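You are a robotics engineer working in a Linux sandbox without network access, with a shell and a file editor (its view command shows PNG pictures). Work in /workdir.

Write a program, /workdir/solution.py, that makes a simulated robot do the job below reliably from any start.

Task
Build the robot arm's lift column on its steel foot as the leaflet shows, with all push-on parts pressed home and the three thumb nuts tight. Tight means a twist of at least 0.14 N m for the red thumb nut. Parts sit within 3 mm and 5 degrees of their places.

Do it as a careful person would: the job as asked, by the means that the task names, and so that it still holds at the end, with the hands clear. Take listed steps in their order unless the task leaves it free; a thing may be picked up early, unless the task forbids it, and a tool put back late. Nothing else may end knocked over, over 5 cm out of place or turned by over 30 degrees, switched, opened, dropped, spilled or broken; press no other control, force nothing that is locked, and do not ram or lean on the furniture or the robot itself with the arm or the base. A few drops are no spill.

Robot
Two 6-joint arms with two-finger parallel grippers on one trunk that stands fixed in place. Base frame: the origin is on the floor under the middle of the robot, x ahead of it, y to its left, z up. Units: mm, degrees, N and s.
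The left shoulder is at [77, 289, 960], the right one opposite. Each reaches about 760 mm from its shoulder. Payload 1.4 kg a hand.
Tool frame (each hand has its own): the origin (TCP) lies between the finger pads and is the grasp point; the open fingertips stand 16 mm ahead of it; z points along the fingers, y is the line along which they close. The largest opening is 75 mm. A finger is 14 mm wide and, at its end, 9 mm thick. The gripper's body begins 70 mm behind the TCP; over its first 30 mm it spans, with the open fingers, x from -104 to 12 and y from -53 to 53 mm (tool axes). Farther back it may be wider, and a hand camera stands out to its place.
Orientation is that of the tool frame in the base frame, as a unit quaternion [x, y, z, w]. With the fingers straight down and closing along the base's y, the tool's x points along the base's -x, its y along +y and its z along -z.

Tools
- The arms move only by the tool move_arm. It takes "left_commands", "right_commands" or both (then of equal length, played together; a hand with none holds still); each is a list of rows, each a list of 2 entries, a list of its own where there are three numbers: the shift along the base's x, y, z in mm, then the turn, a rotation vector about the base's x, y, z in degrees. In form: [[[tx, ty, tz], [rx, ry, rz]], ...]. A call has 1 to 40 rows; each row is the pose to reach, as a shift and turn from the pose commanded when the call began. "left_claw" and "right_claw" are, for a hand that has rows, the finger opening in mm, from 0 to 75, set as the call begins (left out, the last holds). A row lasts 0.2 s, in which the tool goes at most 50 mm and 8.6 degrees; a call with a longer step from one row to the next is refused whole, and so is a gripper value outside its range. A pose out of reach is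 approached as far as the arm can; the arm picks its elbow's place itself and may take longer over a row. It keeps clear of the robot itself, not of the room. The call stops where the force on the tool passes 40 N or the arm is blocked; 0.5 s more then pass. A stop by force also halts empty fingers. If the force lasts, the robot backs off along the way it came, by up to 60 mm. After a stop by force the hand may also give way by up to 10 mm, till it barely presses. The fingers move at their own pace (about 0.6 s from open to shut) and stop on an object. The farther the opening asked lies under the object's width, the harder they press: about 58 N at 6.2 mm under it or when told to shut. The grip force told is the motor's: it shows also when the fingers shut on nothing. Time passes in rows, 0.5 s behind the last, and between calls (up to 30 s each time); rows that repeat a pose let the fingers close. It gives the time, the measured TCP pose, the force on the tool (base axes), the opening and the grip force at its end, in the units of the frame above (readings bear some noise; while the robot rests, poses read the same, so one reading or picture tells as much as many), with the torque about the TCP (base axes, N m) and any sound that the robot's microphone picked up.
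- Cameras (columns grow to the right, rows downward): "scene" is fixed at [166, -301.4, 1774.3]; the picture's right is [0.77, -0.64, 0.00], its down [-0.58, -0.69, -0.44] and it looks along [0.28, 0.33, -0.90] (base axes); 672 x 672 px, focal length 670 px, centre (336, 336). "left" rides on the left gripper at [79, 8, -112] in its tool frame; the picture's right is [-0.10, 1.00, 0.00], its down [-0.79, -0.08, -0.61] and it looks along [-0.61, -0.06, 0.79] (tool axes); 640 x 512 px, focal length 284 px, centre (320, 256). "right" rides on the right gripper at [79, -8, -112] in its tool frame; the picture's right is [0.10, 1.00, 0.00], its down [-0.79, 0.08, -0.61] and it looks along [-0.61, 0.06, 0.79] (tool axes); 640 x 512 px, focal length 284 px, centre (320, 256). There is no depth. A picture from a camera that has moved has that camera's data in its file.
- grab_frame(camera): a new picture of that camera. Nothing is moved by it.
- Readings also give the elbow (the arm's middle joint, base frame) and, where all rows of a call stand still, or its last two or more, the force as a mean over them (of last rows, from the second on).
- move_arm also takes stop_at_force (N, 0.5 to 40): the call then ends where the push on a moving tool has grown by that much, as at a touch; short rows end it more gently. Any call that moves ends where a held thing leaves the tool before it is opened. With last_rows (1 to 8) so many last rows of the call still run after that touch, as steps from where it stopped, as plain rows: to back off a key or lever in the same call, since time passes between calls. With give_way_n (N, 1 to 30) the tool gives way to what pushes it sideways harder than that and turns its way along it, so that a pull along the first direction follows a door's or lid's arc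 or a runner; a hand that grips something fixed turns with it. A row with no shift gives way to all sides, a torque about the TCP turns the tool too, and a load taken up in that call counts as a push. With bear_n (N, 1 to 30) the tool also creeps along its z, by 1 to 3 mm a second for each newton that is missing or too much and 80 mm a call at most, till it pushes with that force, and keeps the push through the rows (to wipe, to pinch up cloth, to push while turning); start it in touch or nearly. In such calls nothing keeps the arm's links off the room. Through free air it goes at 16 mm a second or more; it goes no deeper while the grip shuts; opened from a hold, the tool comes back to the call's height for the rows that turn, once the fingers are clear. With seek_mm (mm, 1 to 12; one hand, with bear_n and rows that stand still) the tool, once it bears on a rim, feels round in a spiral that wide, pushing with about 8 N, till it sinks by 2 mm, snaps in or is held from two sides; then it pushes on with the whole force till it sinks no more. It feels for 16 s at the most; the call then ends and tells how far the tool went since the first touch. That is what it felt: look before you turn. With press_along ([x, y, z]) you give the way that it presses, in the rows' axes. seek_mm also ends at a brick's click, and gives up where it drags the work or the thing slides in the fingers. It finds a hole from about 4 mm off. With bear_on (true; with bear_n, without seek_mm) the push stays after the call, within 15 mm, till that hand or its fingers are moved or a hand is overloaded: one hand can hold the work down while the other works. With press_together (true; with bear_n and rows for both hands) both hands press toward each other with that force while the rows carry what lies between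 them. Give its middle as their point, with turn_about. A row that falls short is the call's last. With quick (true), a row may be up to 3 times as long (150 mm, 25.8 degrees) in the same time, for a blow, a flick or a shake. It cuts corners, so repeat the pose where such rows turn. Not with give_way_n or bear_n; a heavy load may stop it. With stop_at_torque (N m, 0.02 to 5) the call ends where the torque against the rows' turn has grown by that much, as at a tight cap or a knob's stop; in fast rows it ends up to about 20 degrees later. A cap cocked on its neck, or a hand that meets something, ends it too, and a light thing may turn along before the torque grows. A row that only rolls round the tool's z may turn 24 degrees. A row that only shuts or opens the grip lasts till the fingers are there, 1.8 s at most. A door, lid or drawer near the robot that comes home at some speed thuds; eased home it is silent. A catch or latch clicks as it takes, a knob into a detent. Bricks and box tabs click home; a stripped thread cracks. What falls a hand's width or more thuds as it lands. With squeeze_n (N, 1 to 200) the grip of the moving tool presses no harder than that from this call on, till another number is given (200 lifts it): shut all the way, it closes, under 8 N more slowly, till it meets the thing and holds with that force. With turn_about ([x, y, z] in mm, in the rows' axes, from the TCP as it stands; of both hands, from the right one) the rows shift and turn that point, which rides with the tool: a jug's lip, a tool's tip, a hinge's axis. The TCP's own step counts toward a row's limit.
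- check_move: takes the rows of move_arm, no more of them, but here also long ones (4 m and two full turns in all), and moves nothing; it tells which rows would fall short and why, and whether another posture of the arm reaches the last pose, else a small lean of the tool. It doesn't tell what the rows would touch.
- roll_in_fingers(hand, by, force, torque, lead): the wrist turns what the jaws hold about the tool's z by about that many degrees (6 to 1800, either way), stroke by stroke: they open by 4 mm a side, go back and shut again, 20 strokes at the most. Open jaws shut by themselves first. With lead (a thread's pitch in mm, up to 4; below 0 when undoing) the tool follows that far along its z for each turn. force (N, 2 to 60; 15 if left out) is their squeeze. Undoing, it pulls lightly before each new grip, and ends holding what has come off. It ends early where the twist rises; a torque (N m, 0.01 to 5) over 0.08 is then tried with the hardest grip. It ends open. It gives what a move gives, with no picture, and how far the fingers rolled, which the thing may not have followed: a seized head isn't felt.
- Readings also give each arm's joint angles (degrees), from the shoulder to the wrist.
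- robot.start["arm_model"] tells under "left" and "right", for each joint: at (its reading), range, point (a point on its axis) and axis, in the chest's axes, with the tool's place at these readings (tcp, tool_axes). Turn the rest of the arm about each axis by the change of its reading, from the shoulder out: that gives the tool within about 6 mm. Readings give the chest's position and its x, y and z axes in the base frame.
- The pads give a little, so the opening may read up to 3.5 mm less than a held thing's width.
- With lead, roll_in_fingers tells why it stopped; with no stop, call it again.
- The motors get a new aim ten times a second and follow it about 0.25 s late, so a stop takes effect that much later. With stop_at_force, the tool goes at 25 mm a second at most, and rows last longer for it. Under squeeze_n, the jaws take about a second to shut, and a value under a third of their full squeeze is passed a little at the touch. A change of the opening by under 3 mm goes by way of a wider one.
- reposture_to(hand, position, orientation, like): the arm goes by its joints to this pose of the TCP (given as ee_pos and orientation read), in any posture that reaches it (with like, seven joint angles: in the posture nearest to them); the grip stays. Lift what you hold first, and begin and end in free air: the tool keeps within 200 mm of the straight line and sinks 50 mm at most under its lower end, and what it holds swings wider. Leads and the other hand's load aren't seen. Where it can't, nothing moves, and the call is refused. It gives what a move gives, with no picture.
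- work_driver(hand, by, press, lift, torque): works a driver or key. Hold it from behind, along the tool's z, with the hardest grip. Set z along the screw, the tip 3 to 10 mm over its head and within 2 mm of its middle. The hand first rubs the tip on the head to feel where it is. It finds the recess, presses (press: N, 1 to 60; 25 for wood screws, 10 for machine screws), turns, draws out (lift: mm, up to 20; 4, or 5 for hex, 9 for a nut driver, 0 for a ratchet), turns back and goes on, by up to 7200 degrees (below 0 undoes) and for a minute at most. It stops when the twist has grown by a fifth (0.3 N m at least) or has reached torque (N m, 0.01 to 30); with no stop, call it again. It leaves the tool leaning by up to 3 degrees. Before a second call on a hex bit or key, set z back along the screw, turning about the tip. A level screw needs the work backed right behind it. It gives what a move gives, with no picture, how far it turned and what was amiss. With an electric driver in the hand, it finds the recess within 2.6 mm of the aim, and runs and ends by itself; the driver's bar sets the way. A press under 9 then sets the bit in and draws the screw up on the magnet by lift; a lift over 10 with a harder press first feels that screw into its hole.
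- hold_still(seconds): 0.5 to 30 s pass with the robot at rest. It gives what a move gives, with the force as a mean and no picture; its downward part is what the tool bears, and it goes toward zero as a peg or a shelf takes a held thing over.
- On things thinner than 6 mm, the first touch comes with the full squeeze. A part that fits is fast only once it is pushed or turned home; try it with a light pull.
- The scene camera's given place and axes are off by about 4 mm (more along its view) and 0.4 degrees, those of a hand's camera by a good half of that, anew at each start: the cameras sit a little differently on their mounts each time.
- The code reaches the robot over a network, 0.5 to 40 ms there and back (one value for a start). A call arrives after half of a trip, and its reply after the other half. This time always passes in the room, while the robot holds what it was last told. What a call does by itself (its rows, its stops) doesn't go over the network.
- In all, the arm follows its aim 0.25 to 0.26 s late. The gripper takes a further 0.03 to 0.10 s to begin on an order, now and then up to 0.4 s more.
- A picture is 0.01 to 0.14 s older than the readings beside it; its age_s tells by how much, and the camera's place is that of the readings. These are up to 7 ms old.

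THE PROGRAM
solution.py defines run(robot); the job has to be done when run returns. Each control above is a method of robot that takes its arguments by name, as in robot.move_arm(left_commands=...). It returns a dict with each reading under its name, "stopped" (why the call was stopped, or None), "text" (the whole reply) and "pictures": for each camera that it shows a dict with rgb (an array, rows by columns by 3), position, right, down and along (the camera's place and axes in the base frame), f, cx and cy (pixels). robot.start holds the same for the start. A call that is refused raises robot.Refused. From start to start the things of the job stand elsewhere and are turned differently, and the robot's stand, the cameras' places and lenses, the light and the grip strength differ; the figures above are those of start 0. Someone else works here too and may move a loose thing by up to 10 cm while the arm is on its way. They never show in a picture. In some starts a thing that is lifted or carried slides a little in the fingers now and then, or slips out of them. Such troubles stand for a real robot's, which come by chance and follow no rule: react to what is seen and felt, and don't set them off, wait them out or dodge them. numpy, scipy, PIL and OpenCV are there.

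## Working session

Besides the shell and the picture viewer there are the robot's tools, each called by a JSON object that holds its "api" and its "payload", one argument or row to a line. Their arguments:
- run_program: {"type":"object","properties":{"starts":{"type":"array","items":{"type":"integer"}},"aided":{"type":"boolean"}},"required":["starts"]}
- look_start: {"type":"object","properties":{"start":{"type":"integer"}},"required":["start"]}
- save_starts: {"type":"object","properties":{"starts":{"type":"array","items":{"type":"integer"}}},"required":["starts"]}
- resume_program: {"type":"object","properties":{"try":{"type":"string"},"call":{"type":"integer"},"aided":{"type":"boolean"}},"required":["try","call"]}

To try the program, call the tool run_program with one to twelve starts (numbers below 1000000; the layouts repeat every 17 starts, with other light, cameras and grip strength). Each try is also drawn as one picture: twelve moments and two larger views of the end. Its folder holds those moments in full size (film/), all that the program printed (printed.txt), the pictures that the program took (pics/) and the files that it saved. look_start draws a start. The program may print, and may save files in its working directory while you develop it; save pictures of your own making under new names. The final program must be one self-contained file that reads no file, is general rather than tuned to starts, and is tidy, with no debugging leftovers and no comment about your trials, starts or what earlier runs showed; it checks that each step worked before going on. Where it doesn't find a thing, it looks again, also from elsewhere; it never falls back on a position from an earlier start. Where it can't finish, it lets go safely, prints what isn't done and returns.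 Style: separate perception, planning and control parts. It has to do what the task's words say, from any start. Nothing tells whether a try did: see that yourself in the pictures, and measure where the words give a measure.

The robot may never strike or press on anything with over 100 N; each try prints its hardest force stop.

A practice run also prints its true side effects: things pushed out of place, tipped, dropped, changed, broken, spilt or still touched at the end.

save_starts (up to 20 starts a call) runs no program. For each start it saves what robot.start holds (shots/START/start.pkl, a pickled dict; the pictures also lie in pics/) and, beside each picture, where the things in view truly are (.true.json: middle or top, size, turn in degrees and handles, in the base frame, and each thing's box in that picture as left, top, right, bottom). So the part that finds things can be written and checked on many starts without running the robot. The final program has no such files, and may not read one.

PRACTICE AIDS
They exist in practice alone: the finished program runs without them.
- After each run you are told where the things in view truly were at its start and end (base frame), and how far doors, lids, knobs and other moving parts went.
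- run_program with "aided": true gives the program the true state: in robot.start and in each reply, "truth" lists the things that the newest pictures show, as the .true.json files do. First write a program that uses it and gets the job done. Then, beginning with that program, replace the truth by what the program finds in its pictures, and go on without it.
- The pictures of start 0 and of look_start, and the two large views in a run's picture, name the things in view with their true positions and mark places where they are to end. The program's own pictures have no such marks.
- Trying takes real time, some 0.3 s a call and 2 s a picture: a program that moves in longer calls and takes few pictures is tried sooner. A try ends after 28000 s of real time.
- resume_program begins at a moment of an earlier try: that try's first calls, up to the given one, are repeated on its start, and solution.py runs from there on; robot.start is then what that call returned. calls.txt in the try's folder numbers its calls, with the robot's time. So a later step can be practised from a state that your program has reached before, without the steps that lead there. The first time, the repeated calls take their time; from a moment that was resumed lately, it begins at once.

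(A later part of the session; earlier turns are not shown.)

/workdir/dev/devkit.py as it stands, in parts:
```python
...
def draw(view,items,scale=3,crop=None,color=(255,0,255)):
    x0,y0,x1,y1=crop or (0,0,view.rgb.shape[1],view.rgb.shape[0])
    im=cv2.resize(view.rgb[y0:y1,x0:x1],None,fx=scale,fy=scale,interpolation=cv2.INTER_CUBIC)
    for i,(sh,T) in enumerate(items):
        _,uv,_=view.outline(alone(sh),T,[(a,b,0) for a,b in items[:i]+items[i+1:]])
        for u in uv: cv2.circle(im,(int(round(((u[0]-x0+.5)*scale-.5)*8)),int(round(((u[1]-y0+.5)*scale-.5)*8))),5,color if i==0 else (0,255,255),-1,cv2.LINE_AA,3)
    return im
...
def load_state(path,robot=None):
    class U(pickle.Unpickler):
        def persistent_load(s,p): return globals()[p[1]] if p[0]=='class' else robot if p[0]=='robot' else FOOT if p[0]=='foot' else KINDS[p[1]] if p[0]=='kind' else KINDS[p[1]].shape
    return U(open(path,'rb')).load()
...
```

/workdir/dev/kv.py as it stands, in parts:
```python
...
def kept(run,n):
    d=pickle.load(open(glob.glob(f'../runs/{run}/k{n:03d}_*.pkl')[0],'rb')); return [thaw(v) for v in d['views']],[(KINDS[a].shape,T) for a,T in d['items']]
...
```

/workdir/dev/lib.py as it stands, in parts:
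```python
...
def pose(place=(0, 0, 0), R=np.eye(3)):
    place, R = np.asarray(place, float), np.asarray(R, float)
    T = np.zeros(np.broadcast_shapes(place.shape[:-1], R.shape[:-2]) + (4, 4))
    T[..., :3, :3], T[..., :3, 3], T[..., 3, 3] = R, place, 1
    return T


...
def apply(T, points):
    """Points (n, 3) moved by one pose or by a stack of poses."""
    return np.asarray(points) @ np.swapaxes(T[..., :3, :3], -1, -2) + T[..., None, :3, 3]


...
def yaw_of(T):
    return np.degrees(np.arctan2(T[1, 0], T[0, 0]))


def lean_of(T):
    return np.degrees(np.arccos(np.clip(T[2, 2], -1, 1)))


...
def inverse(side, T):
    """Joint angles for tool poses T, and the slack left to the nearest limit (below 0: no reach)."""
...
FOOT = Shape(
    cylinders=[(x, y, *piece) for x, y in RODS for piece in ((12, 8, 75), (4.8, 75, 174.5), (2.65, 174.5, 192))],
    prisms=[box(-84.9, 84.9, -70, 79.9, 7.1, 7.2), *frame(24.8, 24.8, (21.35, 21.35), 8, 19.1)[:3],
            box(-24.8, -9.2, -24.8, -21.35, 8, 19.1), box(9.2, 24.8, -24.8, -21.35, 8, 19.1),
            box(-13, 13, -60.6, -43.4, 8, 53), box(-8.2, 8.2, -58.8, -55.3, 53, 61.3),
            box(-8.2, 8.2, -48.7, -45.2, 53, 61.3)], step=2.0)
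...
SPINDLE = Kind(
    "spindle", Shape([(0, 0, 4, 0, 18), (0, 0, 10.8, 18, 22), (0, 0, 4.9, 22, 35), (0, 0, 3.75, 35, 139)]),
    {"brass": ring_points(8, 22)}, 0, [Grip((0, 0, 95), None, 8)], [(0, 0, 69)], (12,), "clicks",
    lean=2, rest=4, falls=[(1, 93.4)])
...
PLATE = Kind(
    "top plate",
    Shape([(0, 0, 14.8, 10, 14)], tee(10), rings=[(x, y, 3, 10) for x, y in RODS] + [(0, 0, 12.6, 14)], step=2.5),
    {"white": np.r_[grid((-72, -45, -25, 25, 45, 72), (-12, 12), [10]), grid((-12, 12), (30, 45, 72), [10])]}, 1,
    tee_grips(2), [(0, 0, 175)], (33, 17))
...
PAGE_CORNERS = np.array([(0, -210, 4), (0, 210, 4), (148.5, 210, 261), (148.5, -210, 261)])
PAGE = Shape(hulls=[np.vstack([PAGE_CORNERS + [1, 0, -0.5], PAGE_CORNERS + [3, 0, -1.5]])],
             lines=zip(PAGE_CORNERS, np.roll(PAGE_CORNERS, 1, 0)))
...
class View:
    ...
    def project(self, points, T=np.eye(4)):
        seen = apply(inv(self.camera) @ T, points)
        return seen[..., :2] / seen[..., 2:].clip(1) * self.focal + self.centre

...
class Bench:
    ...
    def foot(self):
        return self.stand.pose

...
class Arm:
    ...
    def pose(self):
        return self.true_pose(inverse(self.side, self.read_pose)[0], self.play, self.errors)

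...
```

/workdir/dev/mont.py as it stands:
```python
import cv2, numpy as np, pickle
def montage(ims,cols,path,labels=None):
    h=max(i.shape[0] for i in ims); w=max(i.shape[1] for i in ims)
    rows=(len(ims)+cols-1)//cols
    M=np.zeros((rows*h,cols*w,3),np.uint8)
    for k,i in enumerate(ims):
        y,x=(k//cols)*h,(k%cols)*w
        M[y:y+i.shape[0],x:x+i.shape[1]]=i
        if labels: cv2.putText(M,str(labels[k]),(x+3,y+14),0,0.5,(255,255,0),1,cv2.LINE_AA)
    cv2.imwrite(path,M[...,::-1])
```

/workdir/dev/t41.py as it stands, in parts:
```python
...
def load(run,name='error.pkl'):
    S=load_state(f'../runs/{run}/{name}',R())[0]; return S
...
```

```bash
cd /workdir; cat src/88_fitter.py src/90_job.py; cat dev/build.py; ls dev
```

```text
# ======================================================================================
# Control: fetching parts
# ======================================================================================

class Fitter:
    """Takes parts from the table and brings them to the column."""

    def __init__(self, hands, scout):
        self.hands, self.scout, self.bench = hands, scout, hands.bench
        self.last_seen, self.dropped = [], False

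    def lose(self, thing, reason):
        self.bench.loose.remove(thing)
        self.last_seen.append(thing.pose)
        raise Trouble(reason)

    def note_drop(self, place):
        self.last_seen.append(pose((*place[:2], TABLE)))
        self.dropped = True

    def look_closely(self, arm, thing, part, reach):
        """The fit of a thing that is expected at the pose part. What the platform hides is taken on trust."""
        view = arm.look()
        if PLATFORM.hides(view.camera[:3, 3], apply(part, thing.kind.shape.points)).mean() > 0.6:
            return Fit(part, LIKELY, 0, None)
        found = relocate(view, thing.kind, part, reach, self.bench.blockers(thing))
        log("pick fit", found.quality, gap(part, found.pose)); keep("pick", [view], [(thing.kind.name, found.pose)])  #dev
        return found

    def pick(self, plan, thing):
        arm, bench = plan.arm, self.bench
        self.hands.park(self.hands.partner(arm))
        expected, hold = thing.pose @ hinge(2, plan.pick_turn), slanted(plan.hold, plan.slant)
        planned = reach_for(expected, hold)
        self.hands.travel(arm, raised(planned, LIFT), pick_opening(plan.grip))
        found = self.look_closely(arm, thing, expected, 7.5)
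        if found.quality < 0.4:
            self.lose(thing, "it isn't where it was")
        lying = Thing(thing.kind, raised(found.pose, expected[2, 3] - found.pose[2, 3]), relays=thing.relays)
        T = reach_for(found.pose, hold)
        if np.linalg.norm(gap(planned, T)) > 6:
            q, slack = arm.solve(raised(T, np.array([0, 15, LIFT])))
            if slack.min() < 0 or arm_room(bench.terrain(thing), arm.side, q, arm.opening, at_work=True).min() < 0:
                bench.loose[bench.loose.index(thing)] = lying
                raise Trouble("it has been moved")
        if arm.run(raised(T, np.array([LIFT * 0.7, 4])), 10, stop_at_force=12) and arm.pose[2, 3] > T[2, 3] + 7:
            tell(arm, "TOUCH", T)  #dev
            arm.slide(raised(T, LIFT))
            self.lose(thing, "something is in the way")
        arm.trim()
        closer = self.look_closely(arm, thing, found.pose, 3)
        part = closer.pose if closer.quality > max(0.5, found.quality - 0.15) else found.pose
        T = reach_for(part, hold)
        arm.slide(T, 4)
        place = squared_up(inv(arm.pose) @ part, inv(plan.hold), plan.grip.point)
        log("hold", gap(inv(plan.hold), place))  #dev
        if not arm.take_hold(Load(lying, plan.grip, place, place)):
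            arm.let_go(pick_opening(plan.grip))
            arm.slide(raised(T, LIFT))
            self.lose(thing, "the fingers have missed it")
        bench.loose.remove(thing)
        arm.slide(raised(T, LIFT))

    def set_down(self, arm, spot):
        """Puts the held part on the table. What isn't set down flat has to be looked for anew."""
        load, T = arm.load, spot @ inv(arm.load.place)
        kind = load.thing.kind
        self.hands.travel(arm, raised(T, LIFT))
        arm.slide(raised(T, 6))
        arm.run(line(arm.pose, raised(T, -3)), 2.5, stop_at_force=8)
        tell(arm, "set down", T)  #dev
        part = arm.pose @ load.place
        if kind is kind.part and lean_of(spot) < 5:
            self.bench.loose.append(Thing(kind, upright(part, TABLE + kind.rest), relays=load.thing.relays + 1))
        else:
            self.note_drop(part[:3, 3])
        arm.let_go(pick_opening(load.grip))
        arm.slide(raised(T, LIFT))

    def put_back(self):
        for arm in self.hands.arms:
            if arm.load:
                self.hands.park(self.hands.partner(arm))
                spot = plan_return(self.bench, arm)
                if spot is None:
                    raise Trouble("there is no place to put it down")
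                self.set_down(arm, spot)

    def stock(self, kind, count):
        """The loose parts of a kind, or a fallen one if none stands. If fewer than count are known, the others are looked for."""
        self.scout.gather({kind: count}, [], hints=self.last_seen, dropped=self.dropped)
        if not self.scout.missing({kind: count}):
            self.last_seen, self.dropped = [], False
        things = [thing for thing in self.bench.loose if thing.kind.part is kind]
        if not things:
            raise Failure("it can't be found")
        return [thing for thing in things if thing.kind is kind] or things[:1]

    def put_on(self, plan, kind):
        load = plan.arm.load
        attitude = load.thing.kind.attitude
        load.thing.kind, load.gripped, load.place = kind, load.gripped @ attitude, load.place @ attitude
        try:
            JOINTS[kind.joint](self.hands, plan).run()
            self.bench.built.append((kind.shape, inv(self.bench.foot) @ plan.goal))
        finally:
            self.scout.follow_foot()

    def fit_part(self, kind, seat):
        bench, failed, reason = self.bench, [], None
        for _ in range(14):
            plan = None
            try:
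                self.put_back()
                things = self.stock(kind, len(kind.seats) - kind.seats.index(seat))
                plan, thing, direct = plan_transfer(bench, self.hands.arms, things, bench.foot @ pose(seat), failed)
                if not thing:
                    raise Failure("it is out of reach")
                log("plan", direct, plan.arm.name, "merit", plan.merit, "tilt", plan.tilt, "grip", plan.grip.point, plan.grip.width, "drop", plan.drop, "stroke", plan.stroke, "slant", plan.slant, "t", plan.arm.robot.clock, thing.kind.name)  #dev
                self.pick(plan, thing)
                if not direct:
                    self.set_down(plan.arm, plan.goal)
                elif plan.goal is not None:
                    return self.put_on(plan, kind)
            except Trouble as trouble:
                log("TROUBLE", repr(trouble), where(trouble))  #dev
                reason = trouble
                if isinstance(trouble, Slipped):
                    self.note_drop(trouble.place)
                elif plan:
                    failed.append(plan)
        raise Failure(f"it failed time and again: {reason}")
# ======================================================================================
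# The job
# ======================================================================================

def run(robot):
    hands = Hands([Arm(robot, name) for name in SIDES], Bench())
    scout = Scout(hands)
    fitter, steps = Fitter(hands, scout), [(kind, seat) for kind in ORDER for seat in kind.seats]
    try:
        scout.survey()
        while steps:
            fitter.fit_part(*steps[0])
            steps.pop(0)
    except (Trouble, Failure) as reason:
        print(f"Stopped at the {steps[0][0].name}: {reason}.")
    with suppress(Trouble):
        fitter.put_back()
    for arm in hands.arms:
        with suppress(Trouble):
            hands.park(arm)
    print("Not fitted: " + ", ".join(kind.name for kind, _ in steps) + "." if steps else "The lift column is built.")
import glob,sys
def source(final=False):
    text='\n\n'.join(open(f).read().rstrip('\n')+'\n' for f in sorted(glob.glob('/workdir/src/[0-9]*.py')))
    return ''.join(l for l in text.splitlines(True) if not (final and l.rstrip().endswith('#dev')))
if __name__=='__main__':
    open('/workdir/dev/lib.py','w').write(source())
    if len(sys.argv)>1:
        final=sys.argv[1]=='final'
        extra='' if final else ''.join('\n\n'+open(f'/workdir/dev/{n}.py').read() for n in sys.argv[1:])
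        open('/workdir/solution.py','w').write(source(final)+extra)
__pycache__
armfit.py
base0.py
build.py
cal2.py
calib.py
cfg.json
devkit.py
dims.py
dims2.py
dry.py
dry_more.py
e1.py
e2.py
ed.py
eng.py
exp1.py
exp10.py
exp11.py
exp12.py
exp13.py
exp14.py
exp2.py
exp3.py
exp4.py
exp5.py
exp6.py
exp7.py
exp8.py
exp9.py
fing.py
fing2.py
footfit.py
footposes.pkl
fv.py
gripm.py
init_foot.py
kin0.py
kin1.py
kv.py
lg.py
lib.py
load12.py
load6.py
mon.sh
mont.py
ov.py
parts0.py
parts1.py
show_leaf.py
t.py
t0.py
t1.py
t10.py
t11.py
t12.py
t13.py
t14.py
t15.py
t16.py
t17.py
t18.py
t19.py
t2.py
t20.py
t21.py
t22.py
t23.py
t24.py
t25.py
t26.py
t27.py
t3.py
t30.py
t31.py
t32.py
t33.py
t34.py
t35.py
t36.py
t37.py
t38.py
t39.py
t4.py
t40.py
t41.py
t42.py
t43.py
t5.py
t50.py
t51.py
t52.py
t53.py
t54.py
t55.py
t56.py
t6.py
t60.py
t61.py
t62.py
t63.py
t7.py
t8.py
t9.py
```

```bash
cd /workdir/dev; grep -n -i "shut" ../runs/032_start101/log.txt | cut -c1-260 | head -20; echo; grep -n -i "shut" ../runs/032_start103/log.txt | cut -c1-260 | tail -8; cat devkit.py; cat exp11.py; cat exp14.py
```

```text
10:  shut c45 F [-3.7 0.3 0.5] w 29.6  
19:  shut c57 F [3.6 0.4 4.7] w 18.0  
31:  shut c79 F [-0.7 -1.0 0.1] w 22.5  
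41:  shut c162 F [2.5 1.8 0.2] w 22.4  
51:  shut c257 F [-4.1 1.9 3.3] w 22.7  
61:  shut c340 F [-1.7 -1.4 1.8] w 22.8  
71:  shut c426 F [-3.4 1.5 1.4] w 22.7  
81:  shut c512 F [-2.1 -1.8 2.3] w 22.9  
91:  shut c601 F [1.1 1.6 1.8] w 22.6  
101:  shut c693 F [3.4 2.3 0.6] w 22.5  
111:  shut c781 F [0.9 -0.8 2.5] w 22.9  
122:  shut c866 F [0.4 0.8 0.0] w 19.9  
134:  shut c880 F [-0.3 0.1 0.3] w 20.9  
146:  shut c897 F [-1.1 -0.3 -0.7] w 19.9  
155:  shut c910 F [4.1 0.7 1.5] w 10.9  

58:  shut c266 F [-3.5 -1.9 0.4] w 26.4  thud
70:  shut c285 F [-2.2 1.7 1.3] w 26.3  
79:  shut c300 F [0.5 -0.1 -0.6] w 18.5  thud
95:  shut c443 F [-2.8 -0.3 0.9] w 22.7  thud
105:  shut c533 F [0.4 -0.4 -0.4] w 22.6  thud
115:  shut c619 F [0.1 -0.2 1.5] w 22.9  thud
125:  shut c703 F [-0.6 0.0 2.2] w 0.00  thud
135:  shut c789 F [3.3 -0.5 1.7] w 22.5  thud
import sys, pickle, time, traceback, json
np.set_printoptions(precision=2,suppress=True,linewidth=190)
LEAF=Shape(prisms=[box(t*0.5,200,-215,215,0,t*0.866+12) for t in range(0,300,12)])
class Spy:
    def __init__(s,robot):
        s.robot=robot; s.start=robot.start; s.Refused=robot.Refused; s.n=0; s.clock=0; s.truth=robot.start.get('truth',[]); s.all=list(s.truth)
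    def __getattr__(s,name):
        def call(**kw):
            s.n+=1; r=getattr(s.robot,name)(**kw); s.clock=r.get('clock',s.clock); s.last=r; s.truth=r.get('truth',s.truth); s.all+=r.get('truth',[]) if name=='grab_frame' else []
            return r
        return call
def truth_pose(t,oy=0): return hinge(2,t.get('yaw',0),(*t['centre'][:2],TABLE))@pose([0,oy,0])
def azimuth(side,p): return np.degrees(np.arctan2(p[1]-300*side,p[0]-60))
def draw(view,items,scale=3,crop=None,color=(255,0,255)):
    x0,y0,x1,y1=crop or (0,0,view.rgb.shape[1],view.rgb.shape[0])
    im=cv2.resize(view.rgb[y0:y1,x0:x1],None,fx=scale,fy=scale,interpolation=cv2.INTER_CUBIC)
    for i,(sh,T) in enumerate(items):
        _,uv,_=view.outline(alone(sh),T,[(a,b,0) for a,b in items[:i]+items[i+1:]])
        for u in uv: cv2.circle(im,(int(round(((u[0]-x0+.5)*scale-.5)*8)),int(round(((u[1]-y0+.5)*scale-.5)*8))),5,color if i==0 else (0,255,255),-1,cv2.LINE_AA,3)
    return im
def around(view,p,half):
    u=np.round(view.project(np.array([p],float))[0]).astype(int); h,w=view.rgb.shape[:2]
    x=int(np.clip(u[0]-half,0,w-2*half)); y=int(np.clip(u[1]-half,0,h-2*half)); return (x,y,x+2*half,y+2*half)
NAMES={'stepper motor':(MOTOR,3.5),'orange carriage':(CARRIAGE,-7),'white top plate':(PLATE,-29),'blue micro servo':(SERVO,0),'limit switch module':(SWITCH,0),'red-sealed ball bearing':(BEARING,0),
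 'black bump stop':(STOP,0),'blue shaft coupler':(COUPLER,0),'yellow pinion':(PINION,0),'flanged rod bearing':(BUSH,0),'threaded spindle':(SPINDLE,0),'purple hand wheel':(WHEEL,0),'red thumb nut':(NUT,0)}
KINDS={k.name:k for k in [STAND]+ORDER+[f for k in ORDER for f in k.fallen]}
def truth_add(b,truth):
    for t in truth:
        if t['name'] in NAMES:
            k,oy=NAMES[t['name']]; T=raised(truth_pose(t,oy),4*(k is SPINDLE))
            if t['foot_top_z'][0]<750 and np.linalg.norm(T[:2,3]-b.foot[:2,3])>70 and not any(x.kind is k and np.linalg.norm(x.pose[:2,3]-T[:2,3])<10 for x in b.loose): b.loose.append(Thing(k,T))
def truth_bench(truth,b=None):
    tr={t['name']:t for t in truth}; b=b or Bench(); b.stand=Thing(STAND,truth_pose(tr['column foot'],-5)); b.built=alone(FOOT); sp=tr['threaded spindle']['centre']
    b.unseen=[(LEAF,pose([sp[0]+66,sp[1]+60,TABLE])),(CUP,pose([sp[0],sp[1],TABLE])),(Shape(prisms=[box(0,900,-790,sp[1]-400,0,235)]),pose([0,0,TABLE]))]
    truth_add(b,truth); b.mat=np.array([[-290,-269],[250,379]])+sp[:2]; return b
import io
class Pk(pickle.Pickler):
    def persistent_id(s,o):
        if isinstance(o,Spy): return ('robot',)
        if isinstance(o,type) and o.__module__==Spy.__module__: return ('class',o.__name__)
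        if isinstance(o,Kind): return ('kind',o.name)
        if isinstance(o,Shape):
            for k in KINDS.values():
                if k.shape is o: return ('shape',k.name)
            if o is FOOT: return ('foot',)
def save_state(path,obj):
    with open(path,'wb') as f: Pk(f).dump(obj)
def load_state(path,robot=None):
    class U(pickle.Unpickler):
        def persistent_load(s,p): return globals()[p[1]] if p[0]=='class' else robot if p[0]=='robot' else FOOT if p[0]=='foot' else KINDS[p[1]] if p[0]=='kind' else KINDS[p[1]].shape
    return U(open(path,'rb')).load()
def freeze(v):
    return dict(rgb=v.rgb,f=v.focal,centre=v.centre,camera=v.camera,tool=v.tool,opening=v.opening,side=v.arm.side)
def thaw(d):
    v=View(dict(rgb=d['rgb'],f=d['f'],cx=d['centre'][0]+.5,cy=d['centre'][1]+.5),d['camera'],[(hand_shape(d['opening']),d['tool'],1.2)]); v.tool=d['tool']; v.side=d['side']; v.opening=d['opening']; return v
def report(b,T,stand,every=False):
    G=stand.pose@inv(b.foot); out=[]; tr=[(x.kind,G@x.pose) for x in b.loose]; ds=[]
    for t in T:
        d=[(np.linalg.norm(P[:2,3]-t.pose[:2,3]),wrap(yaw_of(P)-yaw_of(t.pose),360/max(k.symmetry,1))*bool(k.symmetry)) for k,P in tr if k is t.kind]
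        d=min(d) if d else (-1,0); other=[k.name[:6] for k,P in tr if k is not t.kind and np.linalg.norm(P[:2,3]-t.pose[:2,3])<15]
        o=f'{t.kind.name[:4]} {t.quality*100:.0f}'+(f' {d[0]:.0f}' if 0<=d[0]<15 else ' ?' if t.kind in (NUT,WHEEL) and not other else f' FALSE{other}{t.pose[:2,3].round()}')+(f'/{d[1]:.0f}' if abs(d[1])>4 else '')
        if every or t.quality<SURE or 'F' in o or '/' in o: out.append(o)
        if 0<=d[0]<15: ds.append(d[0])
    print('  ',len(T),'; '.join(out),'| err',np.round(np.percentile(ds or [0],(50,100)),1))
    m=[(k.name,P[:2,3].round().tolist()) for k,P in tr if not any(t.kind is k and np.linalg.norm(P[:2,3]-t.pose[:2,3])<15 for t in T)]
    if m: print('   missed:',m)
KEPT=0
def keep(tag,views,items):
    global KEPT
    KEPT+=1
    pickle.dump(dict(tag=tag,views=[freeze(v) for v in views],items=[(n,T) for n,T in items]),open(f'k{KEPT:03d}_{tag}.pkl','wb')); print(f'  k{KEPT}')
def fmt(x):
    if isinstance(x,(float,np.floating)): return f'{x:.2f}' if abs(x)<2 else f'{x:.1f}'
    if isinstance(x,np.ndarray): return '['+' '.join(f'{v:.1f}' for v in x.ravel())+']'
    if isinstance(x,(tuple,list)): return '('+','.join(map(fmt,x))+')'
    return str(x)
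def log(*a,end='\n'): print(' ',*map(fmt,a),end=end)
def tell(arm,tag='',T=None):
    log(tag,f'c{arm.robot.n}',*([] if T is None else ['d',(arm.pose-T)[:2,3]]),'F',arm.reading('contact_force'),'w',arm.opening,str(arm.reply['stopped'] or '')[:50],arm.sounds)
def truth_of(b,robot,kind,goal):
    out=[]; F=[t for t in robot.all if t['name']=='column foot']
    if not F: return out
    foot=truth_pose(F[-1],-5); seat=inv(b.foot)@goal
    for t in robot.truth:
        if t['name'] in NAMES and NAMES[t['name']][0] is kind and np.linalg.norm(np.array(t['centre'][:2])-foot[:2,3])<85:
            out.append((apply(inv(foot),[truth_pose(t,NAMES[t['name']][1])[:3,3]])[0][:2]-seat[:2,3],np.array(t['foot_top_z'])-TABLE-seat[2,3],round(wrap(t['yaw']-F[-1]['yaw'],180))*bool(kind.symmetry),t['tilt']))
    return sorted(out,key=lambda o:np.linalg.norm(o[0]))[0] if out else ()
def where(e): return '>'.join(f'{f.f_code.co_name}:{n}' for f,n in traceback.walk_tb(e.__traceback__))
def truth_foot(robot):
    F=[t for t in robot.truth if t['name']=='column foot']
    return (np.array(F[0]['centre']),F[0]['yaw'],F[0]['tilt']) if F else ()
def run(robot):
    sys.stdout=open('log.txt','w',buffering=1); robot=Spy(robot)
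    import os,glob
    no=os.getcwd().split('start')[-1]; cfg=json.load(open('/workdir/dev/cfg.json')); cfg=cfg.get(no,cfg); i=-1
    try:
        if cfg.get('state'):
            S,robot.n=load_state(cfg['state'],robot)[:2]; H=S.hands
            for a in H.arms: a.reply=robot.start if 'left_ee_pos' in robot.start else a.reply; a.sounds=''
        else:
            H=Hands([Arm(robot,h) for h in SIDES],Bench()); S=Scout(H); S.survey()
            if robot.all: report(truth_bench(robot.all),H.bench.loose,H.bench.stand)
            else: print(len(H.bench.loose),'found')
        F=Fitter(H,S); STEPS=[(k,s) for k in ORDER for s in k.seats]
        for i in cfg['list'] if 'list' in cfg else range(*cfg['steps']):
            kind,seat=STEPS[i]; save_state(f'state{i}.pkl',(S,robot.n)); print('==',i,kind.name,seat,'call',robot.n,'t',robot.clock,'cpu',round(time.process_time()))
            F.fit_part(kind,seat)
            for v in S.views: v.fade()
            if robot.clock>cfg.get('until',9999): break
        for a in H.arms: H.park(a)
        save_state(f'state{i+1}.pkl',(S,robot.n)); print('== 99 end call',robot.n,'t',robot.clock)
    except Exception as e:
        print('ERR',repr(e)[:200],where(e),'t',robot.clock)
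        for v in S.views: v.fade()
        save_state('error.pkl',(S,robot.n))
def run(robot):
    sys.stdout=open('log.txt','w',buffering=1); robot=Spy(robot)
    import os
    no=os.getcwd().split('start')[-1]; cfg=json.load(open('/workdir/dev/cfg.json'))[no]
    H=Hands([Arm(robot,h) for h in SIDES],Bench()); S=Scout(H); S.survey(); b=H.bench; F=Fitter(H,S)
    global detect_fallen
    df=detect_fallen; count=[0]
    def spy(views,kind,hints,known,mat):
        count[0]+=1; tr=[t for t in robot.all[::-1] if t['name'] in NAMES and NAMES[t['name']][0] is kind]
        tr=[t for t in tr if not any(np.linalg.norm(x.pose[:2,3]-t['centre'][:2])<12 for x in b.loose if x.kind is kind)][:1]
        save_state(f'f{count[0]:02d}.pkl',dict(views=[freeze(v) for v in views],kind=kind,hints=hints,known=known,mat=mat,truth=tr))
        log(f'f{count[0]} truth',*[(np.array(t['centre']),t['tilt'],t['yaw'],np.array(t['foot_top_z'])) for t in tr],len(views)); return df(views,kind,hints,known,mat)
    detect_fallen=spy
    def put_on(plan,kind):
        log('RESTORED',lean_of(plan.arm.pose@plan.arm.load.place@plan.arm.load.thing.kind.attitude)); F.put_back()
    F.put_on=put_on
    for i,(n,angle,where_) in enumerate(cfg):
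        kind=ORDER[n]; print('==',i,kind.name,angle,'call',robot.n,'t',robot.clock,'cpu',round(time.process_time())); hidden=[]
        try:
            if angle is not None:
                picks=[]
                for thing in [t for t in b.loose if t.kind is kind]:
                    ter=b.terrain(thing)
                    for arm,(grip,tilt,hold) in product(H.arms,holds_of(kind)):
                        if grip.width>6:
                            m,pt=best_pick(ter,arm,thing,grip,hold)
                            if m>8: picks.append((tilt*np.sign(angle),Plan(m,arm,grip,tilt,hold,pt),thing))
                _,plan,thing=min(picks,key=lambda p:p[0]); F.pick(plan,thing); arm=plan.arm; ter=b.terrain(); T=None
                spots=b.free_spots(Thing(CARRIAGE if kind is SPINDLE else MOTOR,thing.pose)) if where_ is None else apply(b.foot,[(*where_,0)])
                room=np.array([min(np.linalg.norm(s[:2]-P[:2,3])-sh.ball[1]*(sh is not LEAFLET) for sh,P in b.bodies()) for s in spots]).clip(None,55)
                for s in spots[np.argsort(np.linalg.norm(spots[:,:2]-[430,60*arm.side],axis=1)/8-room)][:40]:
                    for z in (45,60,75,90,110,140):
                        for dh in (0,30,-30,60,-60):
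                            G=tool_at(s+[0,0,z],bearing_from(arm,s)+dh,min(plan.tilt+angle,85)); q,sl=arm.solve(G)
                            if T is None and sl>3 and arm_room(ter,arm.side,q,OPEN,arm.cargo)[0]>=6: T=G
                    if T is not None: break
                H.travel(arm,T); part=arm.pose@arm.load.place; log('DROP',part[:3,3],lean_of(part)); arm.let_go(60); F.note_drop(part[:3,3])
            hidden=[t for t in b.loose if t.kind is kind][:len(kind.seats)-1]
            stock=F.stock; F.stock=lambda k,c:(stock(k,c),[t for t in b.loose if t.kind.part is k and t not in hidden])[1]
            try: F.fit_part(kind,kind.seats[0])
            finally: F.stock=stock
        except Exception as e:
            print('ERR',repr(e)[:200],where(e),'t',robot.clock)
            for v in S.views: v.fade()
            save_state(f'error{i}.pkl',(S,robot.n)); F.last_seen=[]; F.dropped=False
            for a in H.arms:
                if a.load: a.let_go(OPEN)
        for v in S.views: v.fade()
    print('== 99 end call',robot.n,'t',robot.clock)
```

```bash
cd /workdir/dev; tail -8 ../runs/032_start102/log.txt | cut -c1-250; cat kv.py; cat ed.py; tail -30 ../runs/032_start106/log.txt | cut -c1-220
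```

```text
  shut c427 F [-0.3 -0.7 1.1] w 22.0  
  RESTORED 0.17
  set down c431 d [0.8 -0.4] F [-1.9 -0.9 6.6] w 22.0  
== 3 spindle 90 call 433 t 835.9 cpu 291
  pick fit 0.36 [3.2 -7.3 1.9 0.3 -0.4 -0.0]
  k24
ERR Trouble("it isn't where it was") run:2636>pick:2396>lose:2373 t 840.4
== 99 end call 435 t 840.4
from lib import *
from mont import montage
import glob
exec(open('devkit.py').read())
def kept(run,n):
    d=pickle.load(open(glob.glob(f'../runs/{run}/k{n:03d}_*.pkl')[0],'rb')); return [thaw(v) for v in d['views']],[(KINDS[a].shape,T) for a,T in d['items']]
if __name__=='__main__':
    run=sys.argv[1]; half=int(sys.argv[2]); scale=float(sys.argv[3]); over=sys.argv[4]=='o'; ims=[]; lab=[]
    for n in sys.argv[5:]:
        V,items=kept(run,int(n.split(':')[0]))
        for j,v in enumerate(V):
            if ':' in n and j!=int(n.split(':')[1]): continue
            crop=around(v,apply(items[0][1],[(0,0,10)])[0],half) if half else None
            ims.append(draw(v,items if over else [],scale,crop)); lab.append(f'{n}/{j}')
    montage(ims,min(len(ims),max(1,int(1500//ims[0].shape[1]))),'../tmp/a.png',lab)
def sub(path, a, b, n=1):
    path=path if path.startswith('/') else [p for p in __import__('glob').glob(f'/workdir/src/{path}*')][0]
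    s=open(path).read(); assert s.count(a)>=1, (path,a); assert n==0 or s.count(a)==n,(path,a,s.count(a)); open(path,'w').write(s.replace(a,b))
  shut c119 F [-0.3 0.1 -0.4] w 21.9  thud
  DROP [408.5 -257.8 797.8] 90.2
  f7 truth ([401.0 -278.0 753.0],90,97.0,[738.0 768.0]) 1
  fallen ( 1 90,0.56,[402.4 -282.1 742.1])
  f8 truth ([401.0 -278.0 753.0],90,97.0,[738.0 768.0]) 4
  fallen
  f9 truth ([401.0 -278.0 753.0],90,97.0,[738.0 768.0]) 29
  fallen ( 1 90,0.78,[402.5 -282.1 742.1]) ( 1 90,0.50,[293.9 395.3 741.8])
  plan True right merit 96.3 tilt 45 grip (-2.0,0.00,7.3) 23.0 drop 0 stroke 0 slant 0 t 420.4 fallen ball bearing 1 90
  pick fit 0.81 [0.3 -0.1 -0.1 1.0 -0.6 2.3]
  k13
  pick fit 0.61 [0.6 -0.7 0.5 -0.7 1.2 -3.1]
  k14
  hold [0.4 -0.0 1.1 0.0 0.6 0.0]
  shut c191 F [-1.5 -1.2 0.7] w 22.6  thud
  set down c195 d [1.1 0.6] F [0.9 0.1 0.5] w 22.6 stopped in row 5 (right hand): the force on the to thud
  f10 truth ([343.0 -294.0 746.0],0,97.0,[742.0 750.0]) 1
  fallen (aring,0.71,[349.4 -296.6 741.9]) (aring,0.71,[349.4 -296.6 741.9]) ( 1 90,0.50,[353.5 -295.3 741.6]) ( 1 90,0.47,[343.3 -300.8 741.6])
  f11 truth ([343.0 -294.0 746.0],0,97.0,[742.0 750.0]) 2
  fallen (aring,0.97,[349.7 -297.0 741.9]) (aring,0.97,[349.4 -296.7 741.9]) ( 1 90,0.58,[353.4 -295.4 741.8]) (g 1 0,0.47,[322.3 224.1 754.0])
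  plan True right merit 32.0 tilt 16 grip (0,0,2) 23.0 drop 3 stroke 0 slant 0 t 476.3 ball bearing
  pick fit 0.93 [0.4 0.3 0.4 -0.0 -0.0 -0.0]
  k15
  pick fit 0.91 [-0.1 0.3 -0.1 -0.0 0.0 -0.0]
  k16
  hold [-0.1 0.0 -0.2 0.0 0.2 0.0]
  shut c208 F [0.3 -0.5 0.6] w 22.4  thud
  RESTORED 0.12
  set down c212 d [0.1 -0.3] F [1.3 -0.1 2.2] w 22.4 stopped in row 5 (right hand): the force on the to thud
== 99 end call 214 t 494.3
```

```bash
cd /workdir/dev; python build.py; python kv.py 032_start102 0 1.5 o 24
```

```text
(no output)
```

View /workdir/tmp/a.png

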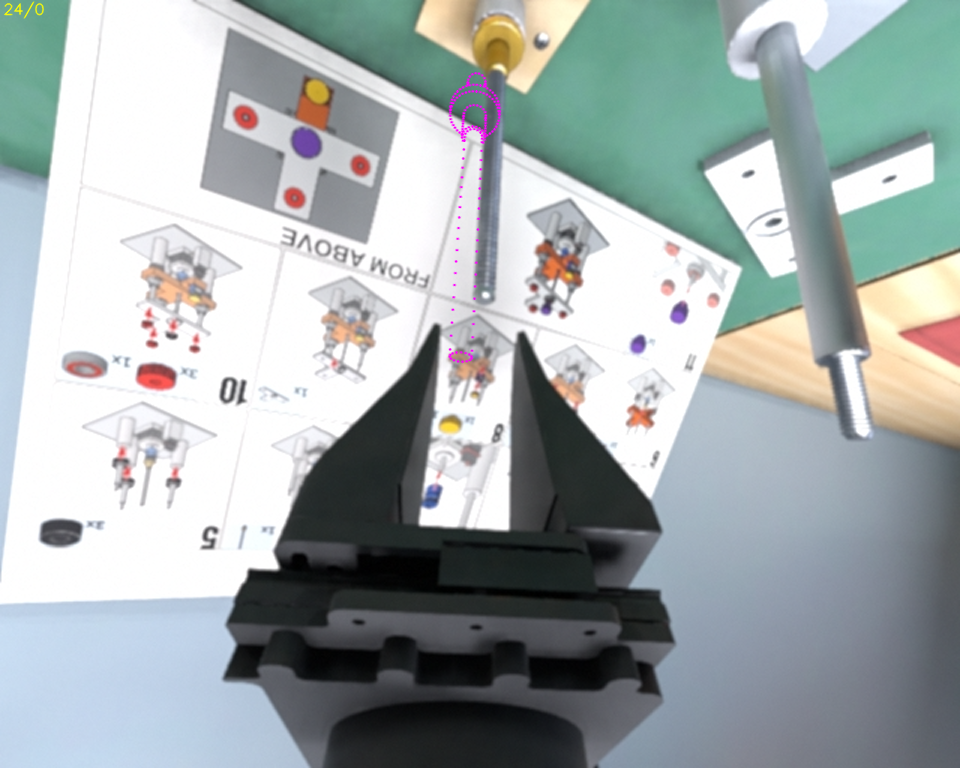

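```bash
cd /workdir/runs/032_start102; ls | grep -v pkl; ls pics | head -3; ls pics | wc -l; head -5 log.txt | cut -c1-200; ls pics/*.true.json 2>/dev/null | wc -l
```

```text
calls.txt
film
film.png
log.txt
pics
printed.txt
solution.py
000_left.json
000_left.png
000_right.json
332
  spotted [457.3 5.1] -90.2
  spotted [447.6 0.6] -90.5
== 0 rod bearing 90 call 94 t 163.4 cpu 103
  pick fit 0.99 [1.8 -0.6 0.4 0.0 -0.1 -0.0]
  k1
0
```

```bash
cd /workdir/dev; cat > t64.py <<'E'
from lib import *
exec(open('devkit.py').read())
from mont import montage
import glob
S,n=load_state('../runs/032_start102/error3.pkl')
b=S.bench
for sh,T in b.fixtures: print(T[:3,3])
print(b.foot[:3,3])
for t in b.loose: print(t.kind.name,t.pose[:3,3],t.quality)
fs=sorted(glob.glob('../runs/032_start102/film/*'))
print(fs)
E
python t64.py; cat ../runs/032_start102/printed.txt | head
```

```text
[655.68  13.47 742.  ]
[603.44 -42.61 741.84]
[469.95   6.81 742.  ]
limit switch [ 530.01 -186.16  741.88] 0.838700362056614
bump stop [330.85 -51.04 741.87] 0.9118623221070712
bump stop [ 429.21 -153.11  741.85] 0.8793611589776693
bump stop [ 557.41 -289.27  741.86] 0.8362911846956689
carriage [417.18 242.69 742.14] 0.8497575111031985
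servo [ 612.62 -252.72  741.87] 0.8516036045274145
top plate [601.17 261.33 741.62] 0.9037426716956914
thumb nut [457.   134.9  741.97] 0.9384556042740664
thumb nut [ 386.49 -287.47  742.07] 0.891463413627442
thumb nut [ 719.6  -296.65  741.91] 0.8077697228801196
hand wheel [ 449.15 -211.88  742.01] 0.8975901860350786
rod bearing [ 375.18 -203.39  742.13] 0.7301230092123825
ball bearing [ 573.95 -202.2   742.02] 0.7604064130762018
stepper motor [ 599.63 -144.31  742.59] 0.7047594755342868
rod bearing [ 486.11 -119.39  741.86] 0.7170310862703044
rod bearing [363.29 -81.48 742.  ] 1
shaft coupler [366.32 120.31 742.  ] 1
pinion [ 463.99 -255.39  742.  ] 1
['../runs/032_start102/film/00_0s.png', '../runs/032_start102/film/01_28s.png', '../runs/032_start102/film/02_74s.png', '../runs/032_start102/film/03_120s.png', '../runs/032_start102/film/04_151s.png', '../runs/032_start102/film/05_222s.png', '../runs/032_start102/film/06_270s.png', '../runs/032_start102/film/07_336s.png', '../runs/032_start102/film/08_434s.png', '../runs/032_start102/film/09_561s.png', '../runs/032_start102/film/10_674s.png', '../runs/032_start102/film/11_840s.png']
```

View /workdir/runs/032_start102/film.png

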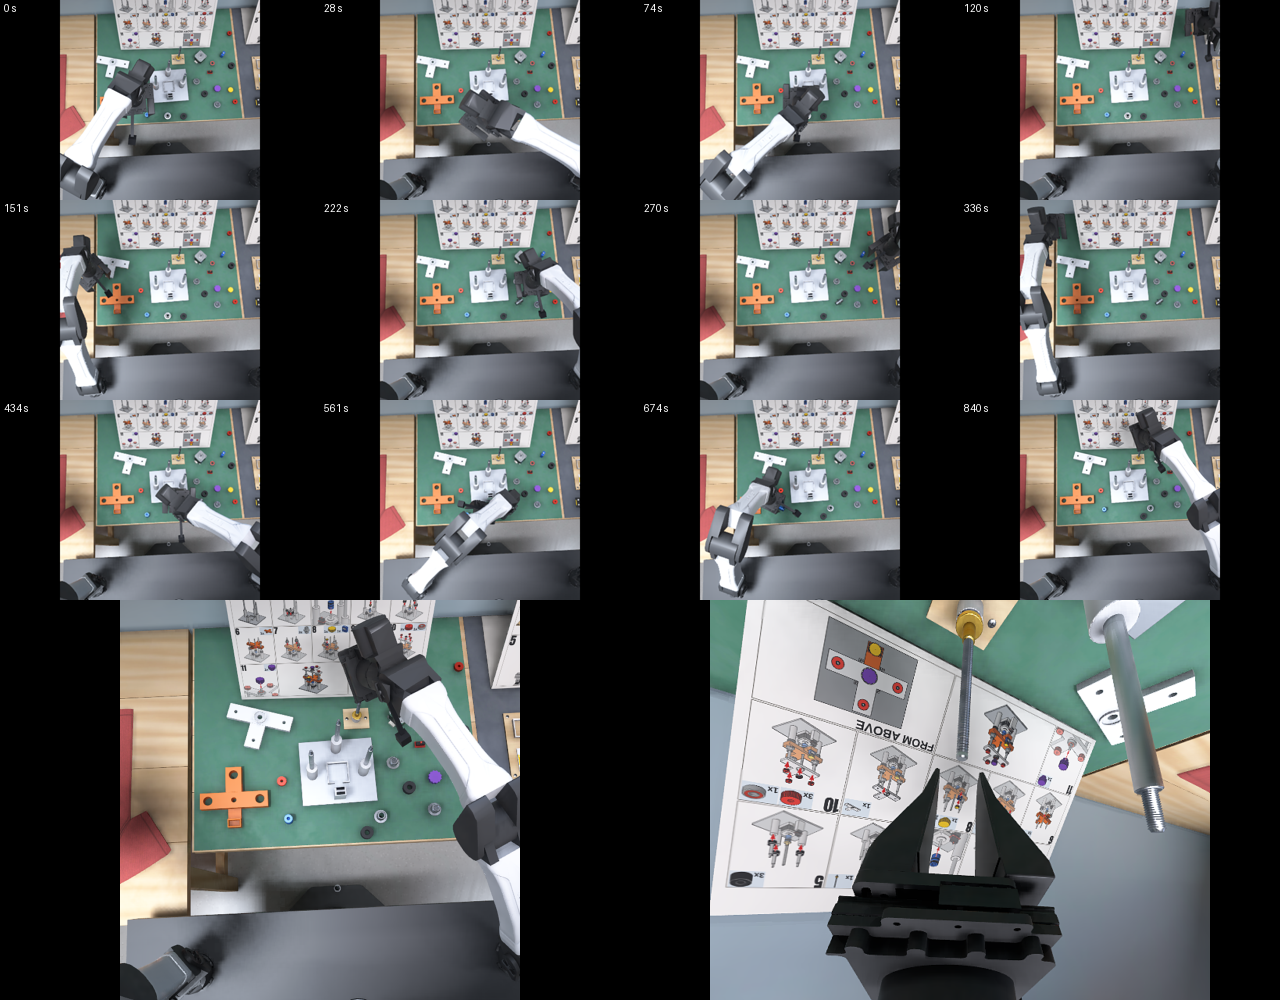

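```bash
cd /workdir/dev; cat > t64.py <<'E'
from lib import *
exec(open('devkit.py').read())
import glob
for p in ['028_start68/state0.pkl','032_start102/error3.pkl']:
    S,n=load_state('../runs/'+p)
    b=S.bench; print(p,b.foot[:3,3],yaw_of(b.foot),[T[:3,3] for sh,T in b.fixtures])
    print([(t.pose[:3,3],t.quality) for t in b.loose if t.kind is SPINDLE])
    things={t for v in S.views for t,*_ in v.sightings if t.kind is SPINDLE}
    for t in things:
        print('spindle',t.pose[:3,3],t.quality,lean_of(t.pose))
        for i,v in enumerate(S.views):
            for th,marks,px in v.sightings:
                if th is t: print('  ',i,v.arm.name,v.camera[:3,3],px,v.project(marks,t.pose)-px)
    for a in S.hands.arms: print(a.errors)
t=[x for x in json.load(open('../start0/pics/000_scene.true.json')) if 'spindle' in str(x)] if glob.glob('../start0/pics/000_scene.true.json') else glob.glob('../shots/0/pics/*')
print(t)
E
python t64.py
```

```text
028_start68/state0.pkl [469.26   7.15 742.  ] -88.07970960355813 [array([660.,  14., 742.]), array([600.65, -44.06, 742.  ])]
[(array([600.65, -44.06, 746.  ]), np.float64(0.8383738230816458))]
spindle [600.65 -44.06 746.  ] 0.8383738230816458 0.5840036126986767
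   3 left [ 362.81   58.13 1054.23] [[264.35 140.14]] [[-2.11  0.62]]
   8 right [ 351.63 -146.95 1094.87] [[308.83 110.13]] [[0.65 0.24]]
   14 right [ 444.13 -227.5   910.88] [[483.34 221.89]] [[ 0.42 -0.5 ]]
[ 0.06  0.45 -0.27 -0.53 -0.01  1.69  4.47  1.29  0.67  0.12 -0.7   0.    0.14 -0.01 -0.07  0.13 -0.02 -0.06]
[ 0.71 -0.41 -0.03 -3.42 -1.15 -2.46 -4.53 -1.27  3.38 -0.19 -0.05  0.   -0.12  0.19 -0.04  0.07 -0.01  0.04]
032_start102/error3.pkl [469.95   6.81 742.  ] -88.14909305870668 [array([655.68,  13.47, 742.  ]), array([603.44, -42.61, 741.84])]
[]
spindle [602.22 -44.39 745.84] 0.7861332423321099 1.4674464698509992
   3 left [ 363.7    60.69 1055.45] [[261.17 141.6 ]] [[-1.82 -0.97]]
   7 right [ 360.25 -270.34 1055.82] [[484.97 138.73]] [[-0.33  0.74]]
   14 right [ 443.37 -227.71  910.99] [[482.34 224.84]] [[0.26 0.58]]
   16 right [ 463.72 -134.39  912.  ] [[458.84 170.89]] [[0.68 0.44]]
   27 right [ 535.58 -263.18  913.01] [[357.63 234.25]] [[0.96 0.48]]
   28 right [ 488.39 -203.93  946.72] [[322.65 137.3 ]] [[ 4.97 -9.87]]
   29 left [493.8  168.09 912.37] [[218.25 232.96]] [[-1.88  1.15]]
   30 left [483.61 130.83 884.22] [[130.44 183.49]] [[-0.4   1.28]]
   47 right [ 507.62 -197.99  993.51] [[156.56  71.09]] [[-2.21 -2.4 ]]
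   63 right [ 479.75 -170.85  884.99] [[475.27 160.08]] [[3.22 0.46]]
   64 right [346.18 -89.13 948.68] [[505.97 297.17]] [[-1.38 -0.37]]
   65 right [ 449.75 -149.2   986.29] [[385.07 137.82]] [[-0.42 -0.1 ]]
   68 left [530.4  170.73 885.12] [[226.08 206.91]] [[-0.34  0.85]]
   88 left [448.75 118.7  912.17] [[ 58.68 178.13]] [[0.53 1.17]]
   107 right [431.88 -97.83 934.49] [[474.7  206.05]] [[-0.53 -0.07]]
   108 right [ 481.45 -168.46  883.68] [[477.53 158.43]] [[-0.12  0.38]]
   109 right [ 452.92 -148.7   986.66] [[383.32 131.75]] [[ 1.82 -0.08]]
   110 right [ 431.87 -128.38 1017.52] [[340.31 124.08]] [[ 0.74 -0.7 ]]
   126 right [ 359.85 -159.87  948.93] [[ 45.33 251.11]] [[-0.37 -0.06]]
[ 0.09  0.5   0.11 -0.92  0.    1.85  5.08  1.14  2.    0.13 -0.88  0.    0.01 -0.03 -0.37  0.21  0.   -0.02]
[ 0.57  0.33 -0.56 -3.36 -1.24 -2.43 -5.48 -1.14  2.94  0.01 -0.41  0.    0.3  -0.38 -1.6  -0.03  0.04 -0.02]
['../shots/0/pics/000_scene.png', '../shots/0/pics/000_left.json', '../shots/0/pics/000_left.png', '../shots/0/pics/000_scene.json', '../shots/0/pics/000_scene.true.json', '../shots/0/pics/000_right.true.json', '../shots/0/pics/000_right.png', '../shots/0/pics/000_left.true.json', '../shots/0/pics/000_right.json']
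```

```bash
cd /workdir/dev; tail -4 ../runs/032_start102/calls.txt | cut -c1-400; cat > t64.py <<'E'
from kv import *
S,n=load_state('../runs/032_start102/error3.pkl')
b=S.bench
V,items=kept('032_start102',24); v=V[0]
print(v.tool, inverse(-1,v.tool))
a=S.hands.arms[1]; print(a.reply['text'][:1500])
im=draw(v,[(SPINDLE.shape,pose((602,-44,746))),(FOOT,b.foot),(PAGE,b.fixtures[0][1])]+[(t.kind.shape,t.pose) for t in b.loose if t.kind is PLATE],1.5)
cv2.imwrite('../tmp/a.png',im[...,::-1])
E
python t64.py
```

```text
432 834.6 s move_arm
433 835.9 s move_arm
434 840.4 s move_arm
435 840.4 s grab_frame
[[ -0.77  -0.4    0.49 597.59]
 [ -0.34   0.92   0.22 -46.4 ]
 [ -0.54   0.    -0.84 893.41]
 [  0.     0.     0.     1.  ]] (array([25.37, 61.92, 33.72, 51.92, -0.78, -1.43]), np.float64(4.566212567282832))
clock: 840.4
left_ee_pos: [261.7, 466.8, 1018.8]
left_orientation: [-0.316, 0.945, 0.028, 0.077]
left_contact_force: [3.0, 2.0, 1.2]
left_wrist_torque: [-0.02, -0.01, -0.03]
left_grip_width: 74.6
left_gripper_force: 0.1
left_joint angles: [-39.2, -0.8, 0.0, 95.6, 75.8, 90.0, -2.3]
left_elbow: [72.0, 310.3, 1222.4]
right_ee_pos: [593.8, -55.5, 886.4]
right_orientation: [-0.216, 0.943, 0.057, 0.247]
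right_contact_force: [6.1, 2.6, 0.8]
right_wrist_torque: [-0.07, 0.04, -0.01]
right_grip_width: 26.0
right_gripper_force: 0.0
right_joint angles: [24.5, 65.3, 0.0, 27.8, 57.6, 89.3, -1.1]
right_elbow: [298.2, -193.3, 1068.8]
right joints allow a turn about the tool's z of: [120.0, -120.0]
chest position: [0.0, 0.2, 960.0]
chest axes: [[1.0, 0.0, 0.0], [0.0, 1.0, 0.0], [0.0, 0.0, 1.0]]
```

View /workdir/tmp/a.png

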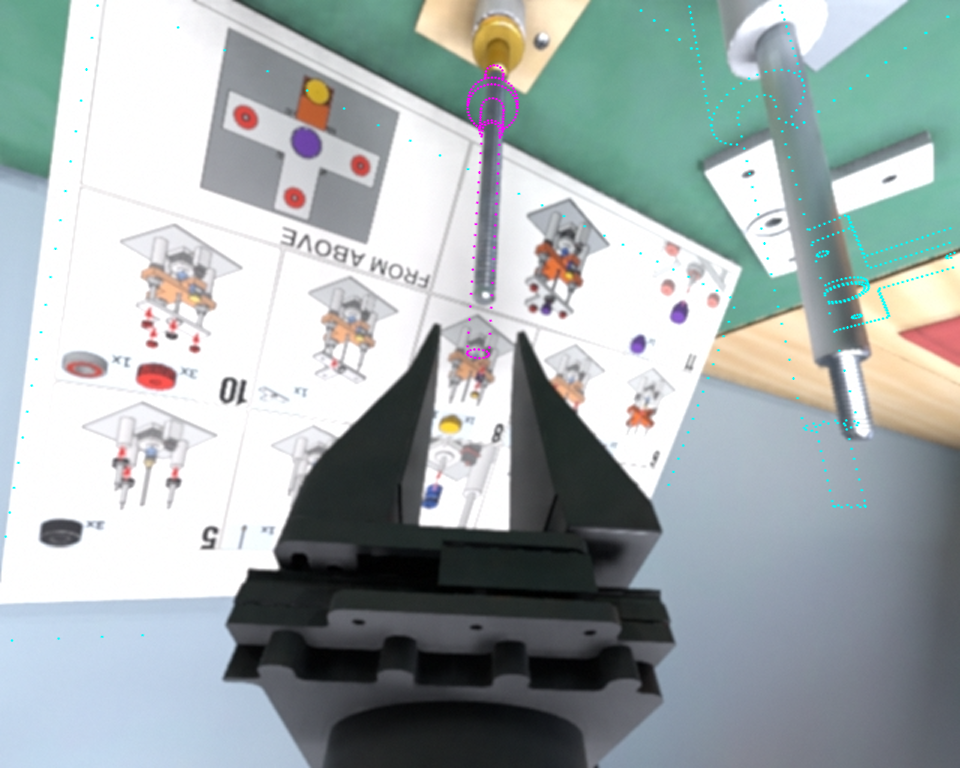

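```bash
cd /workdir/dev; ls ../runs/032_start102/pics | tail -3; cat ../runs/032_start102/pics/$(ls ../runs/032_start102/pics | grep json | tail -1); cat > t64.py <<'E'
from kv import *
S,n=load_state('../runs/032_start102/error3.pkl')
b=S.bench
V,items=kept('032_start102',24); v=V[0]
a=S.hands.arms[1]
print(a.read_pose, a.pose, v.camera, sep='\n')
bodies=[(SPINDLE.shape,pose((602,-44,746))),(FOOT,b.foot),(PAGE,b.fixtures[0][1])]
P=np.array([[602,-44,885],[602,-44,768],*apply(b.foot,[(58,0,192),(58,0,75),(0,58,192),(0,58,75)]),*apply(b.fixtures[0][1],PAGE_CORNERS)])
print(P, v.project(P)*1.5)
E
python t64.py
```

```text
465_right.png
475_right.json
475_right.png
{"position": [485.0, -116.8, 945.0], "right": [-0.5108, 0.8584, -0.0462], "down": [0.3154, 0.2371, 0.9188], "along": [0.7997, 0.4548, -0.3919], "f": 284.5, "cx": 320.0, "cy": 256.0, "age_s": 0.052}[[ -0.78  -0.44   0.44 593.8 ]
 [ -0.38   0.9    0.21 -55.5 ]
 [ -0.49   0.    -0.87 886.4 ]
 [  0.     0.     0.     1.  ]]
[[ -0.77  -0.4    0.49 597.79]
 [ -0.34   0.92   0.22 -46.5 ]
 [ -0.54   0.    -0.84 893.35]
 [  0.     0.     0.     1.  ]]
[[  -0.48    0.28    0.83  482.73]
 [   0.88    0.21    0.43 -104.75]
 [  -0.05    0.94   -0.34  944.81]
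 [   0.      0.      0.      1.  ]]
[[ 602.    -44.    885.  ]
 [ 602.    -44.    768.  ]
 [ 471.82  -51.16  934.  ]
 [ 471.82  -51.16  817.  ]
 [ 527.92    8.68  934.  ]
 [ 527.92    8.68  817.  ]
 [ 653.67 -196.52  746.  ]
 [ 657.68  223.46  746.  ]
 [ 806.18  222.04 1003.  ]
 [ 802.16 -197.94 1003.  ]] [[ 477.32  353.11]
 [ 491.62  108.33]
 [1738.26  333.75]
 [ 911.99 -439.21]
 [ 848.63  505.4 ]
 [ 755.03  109.66]
 [  99.68  -11.4 ]
 [ 736.    299.67]
 [ 619.77  614.73]
 [ -13.36  640.79]]
```

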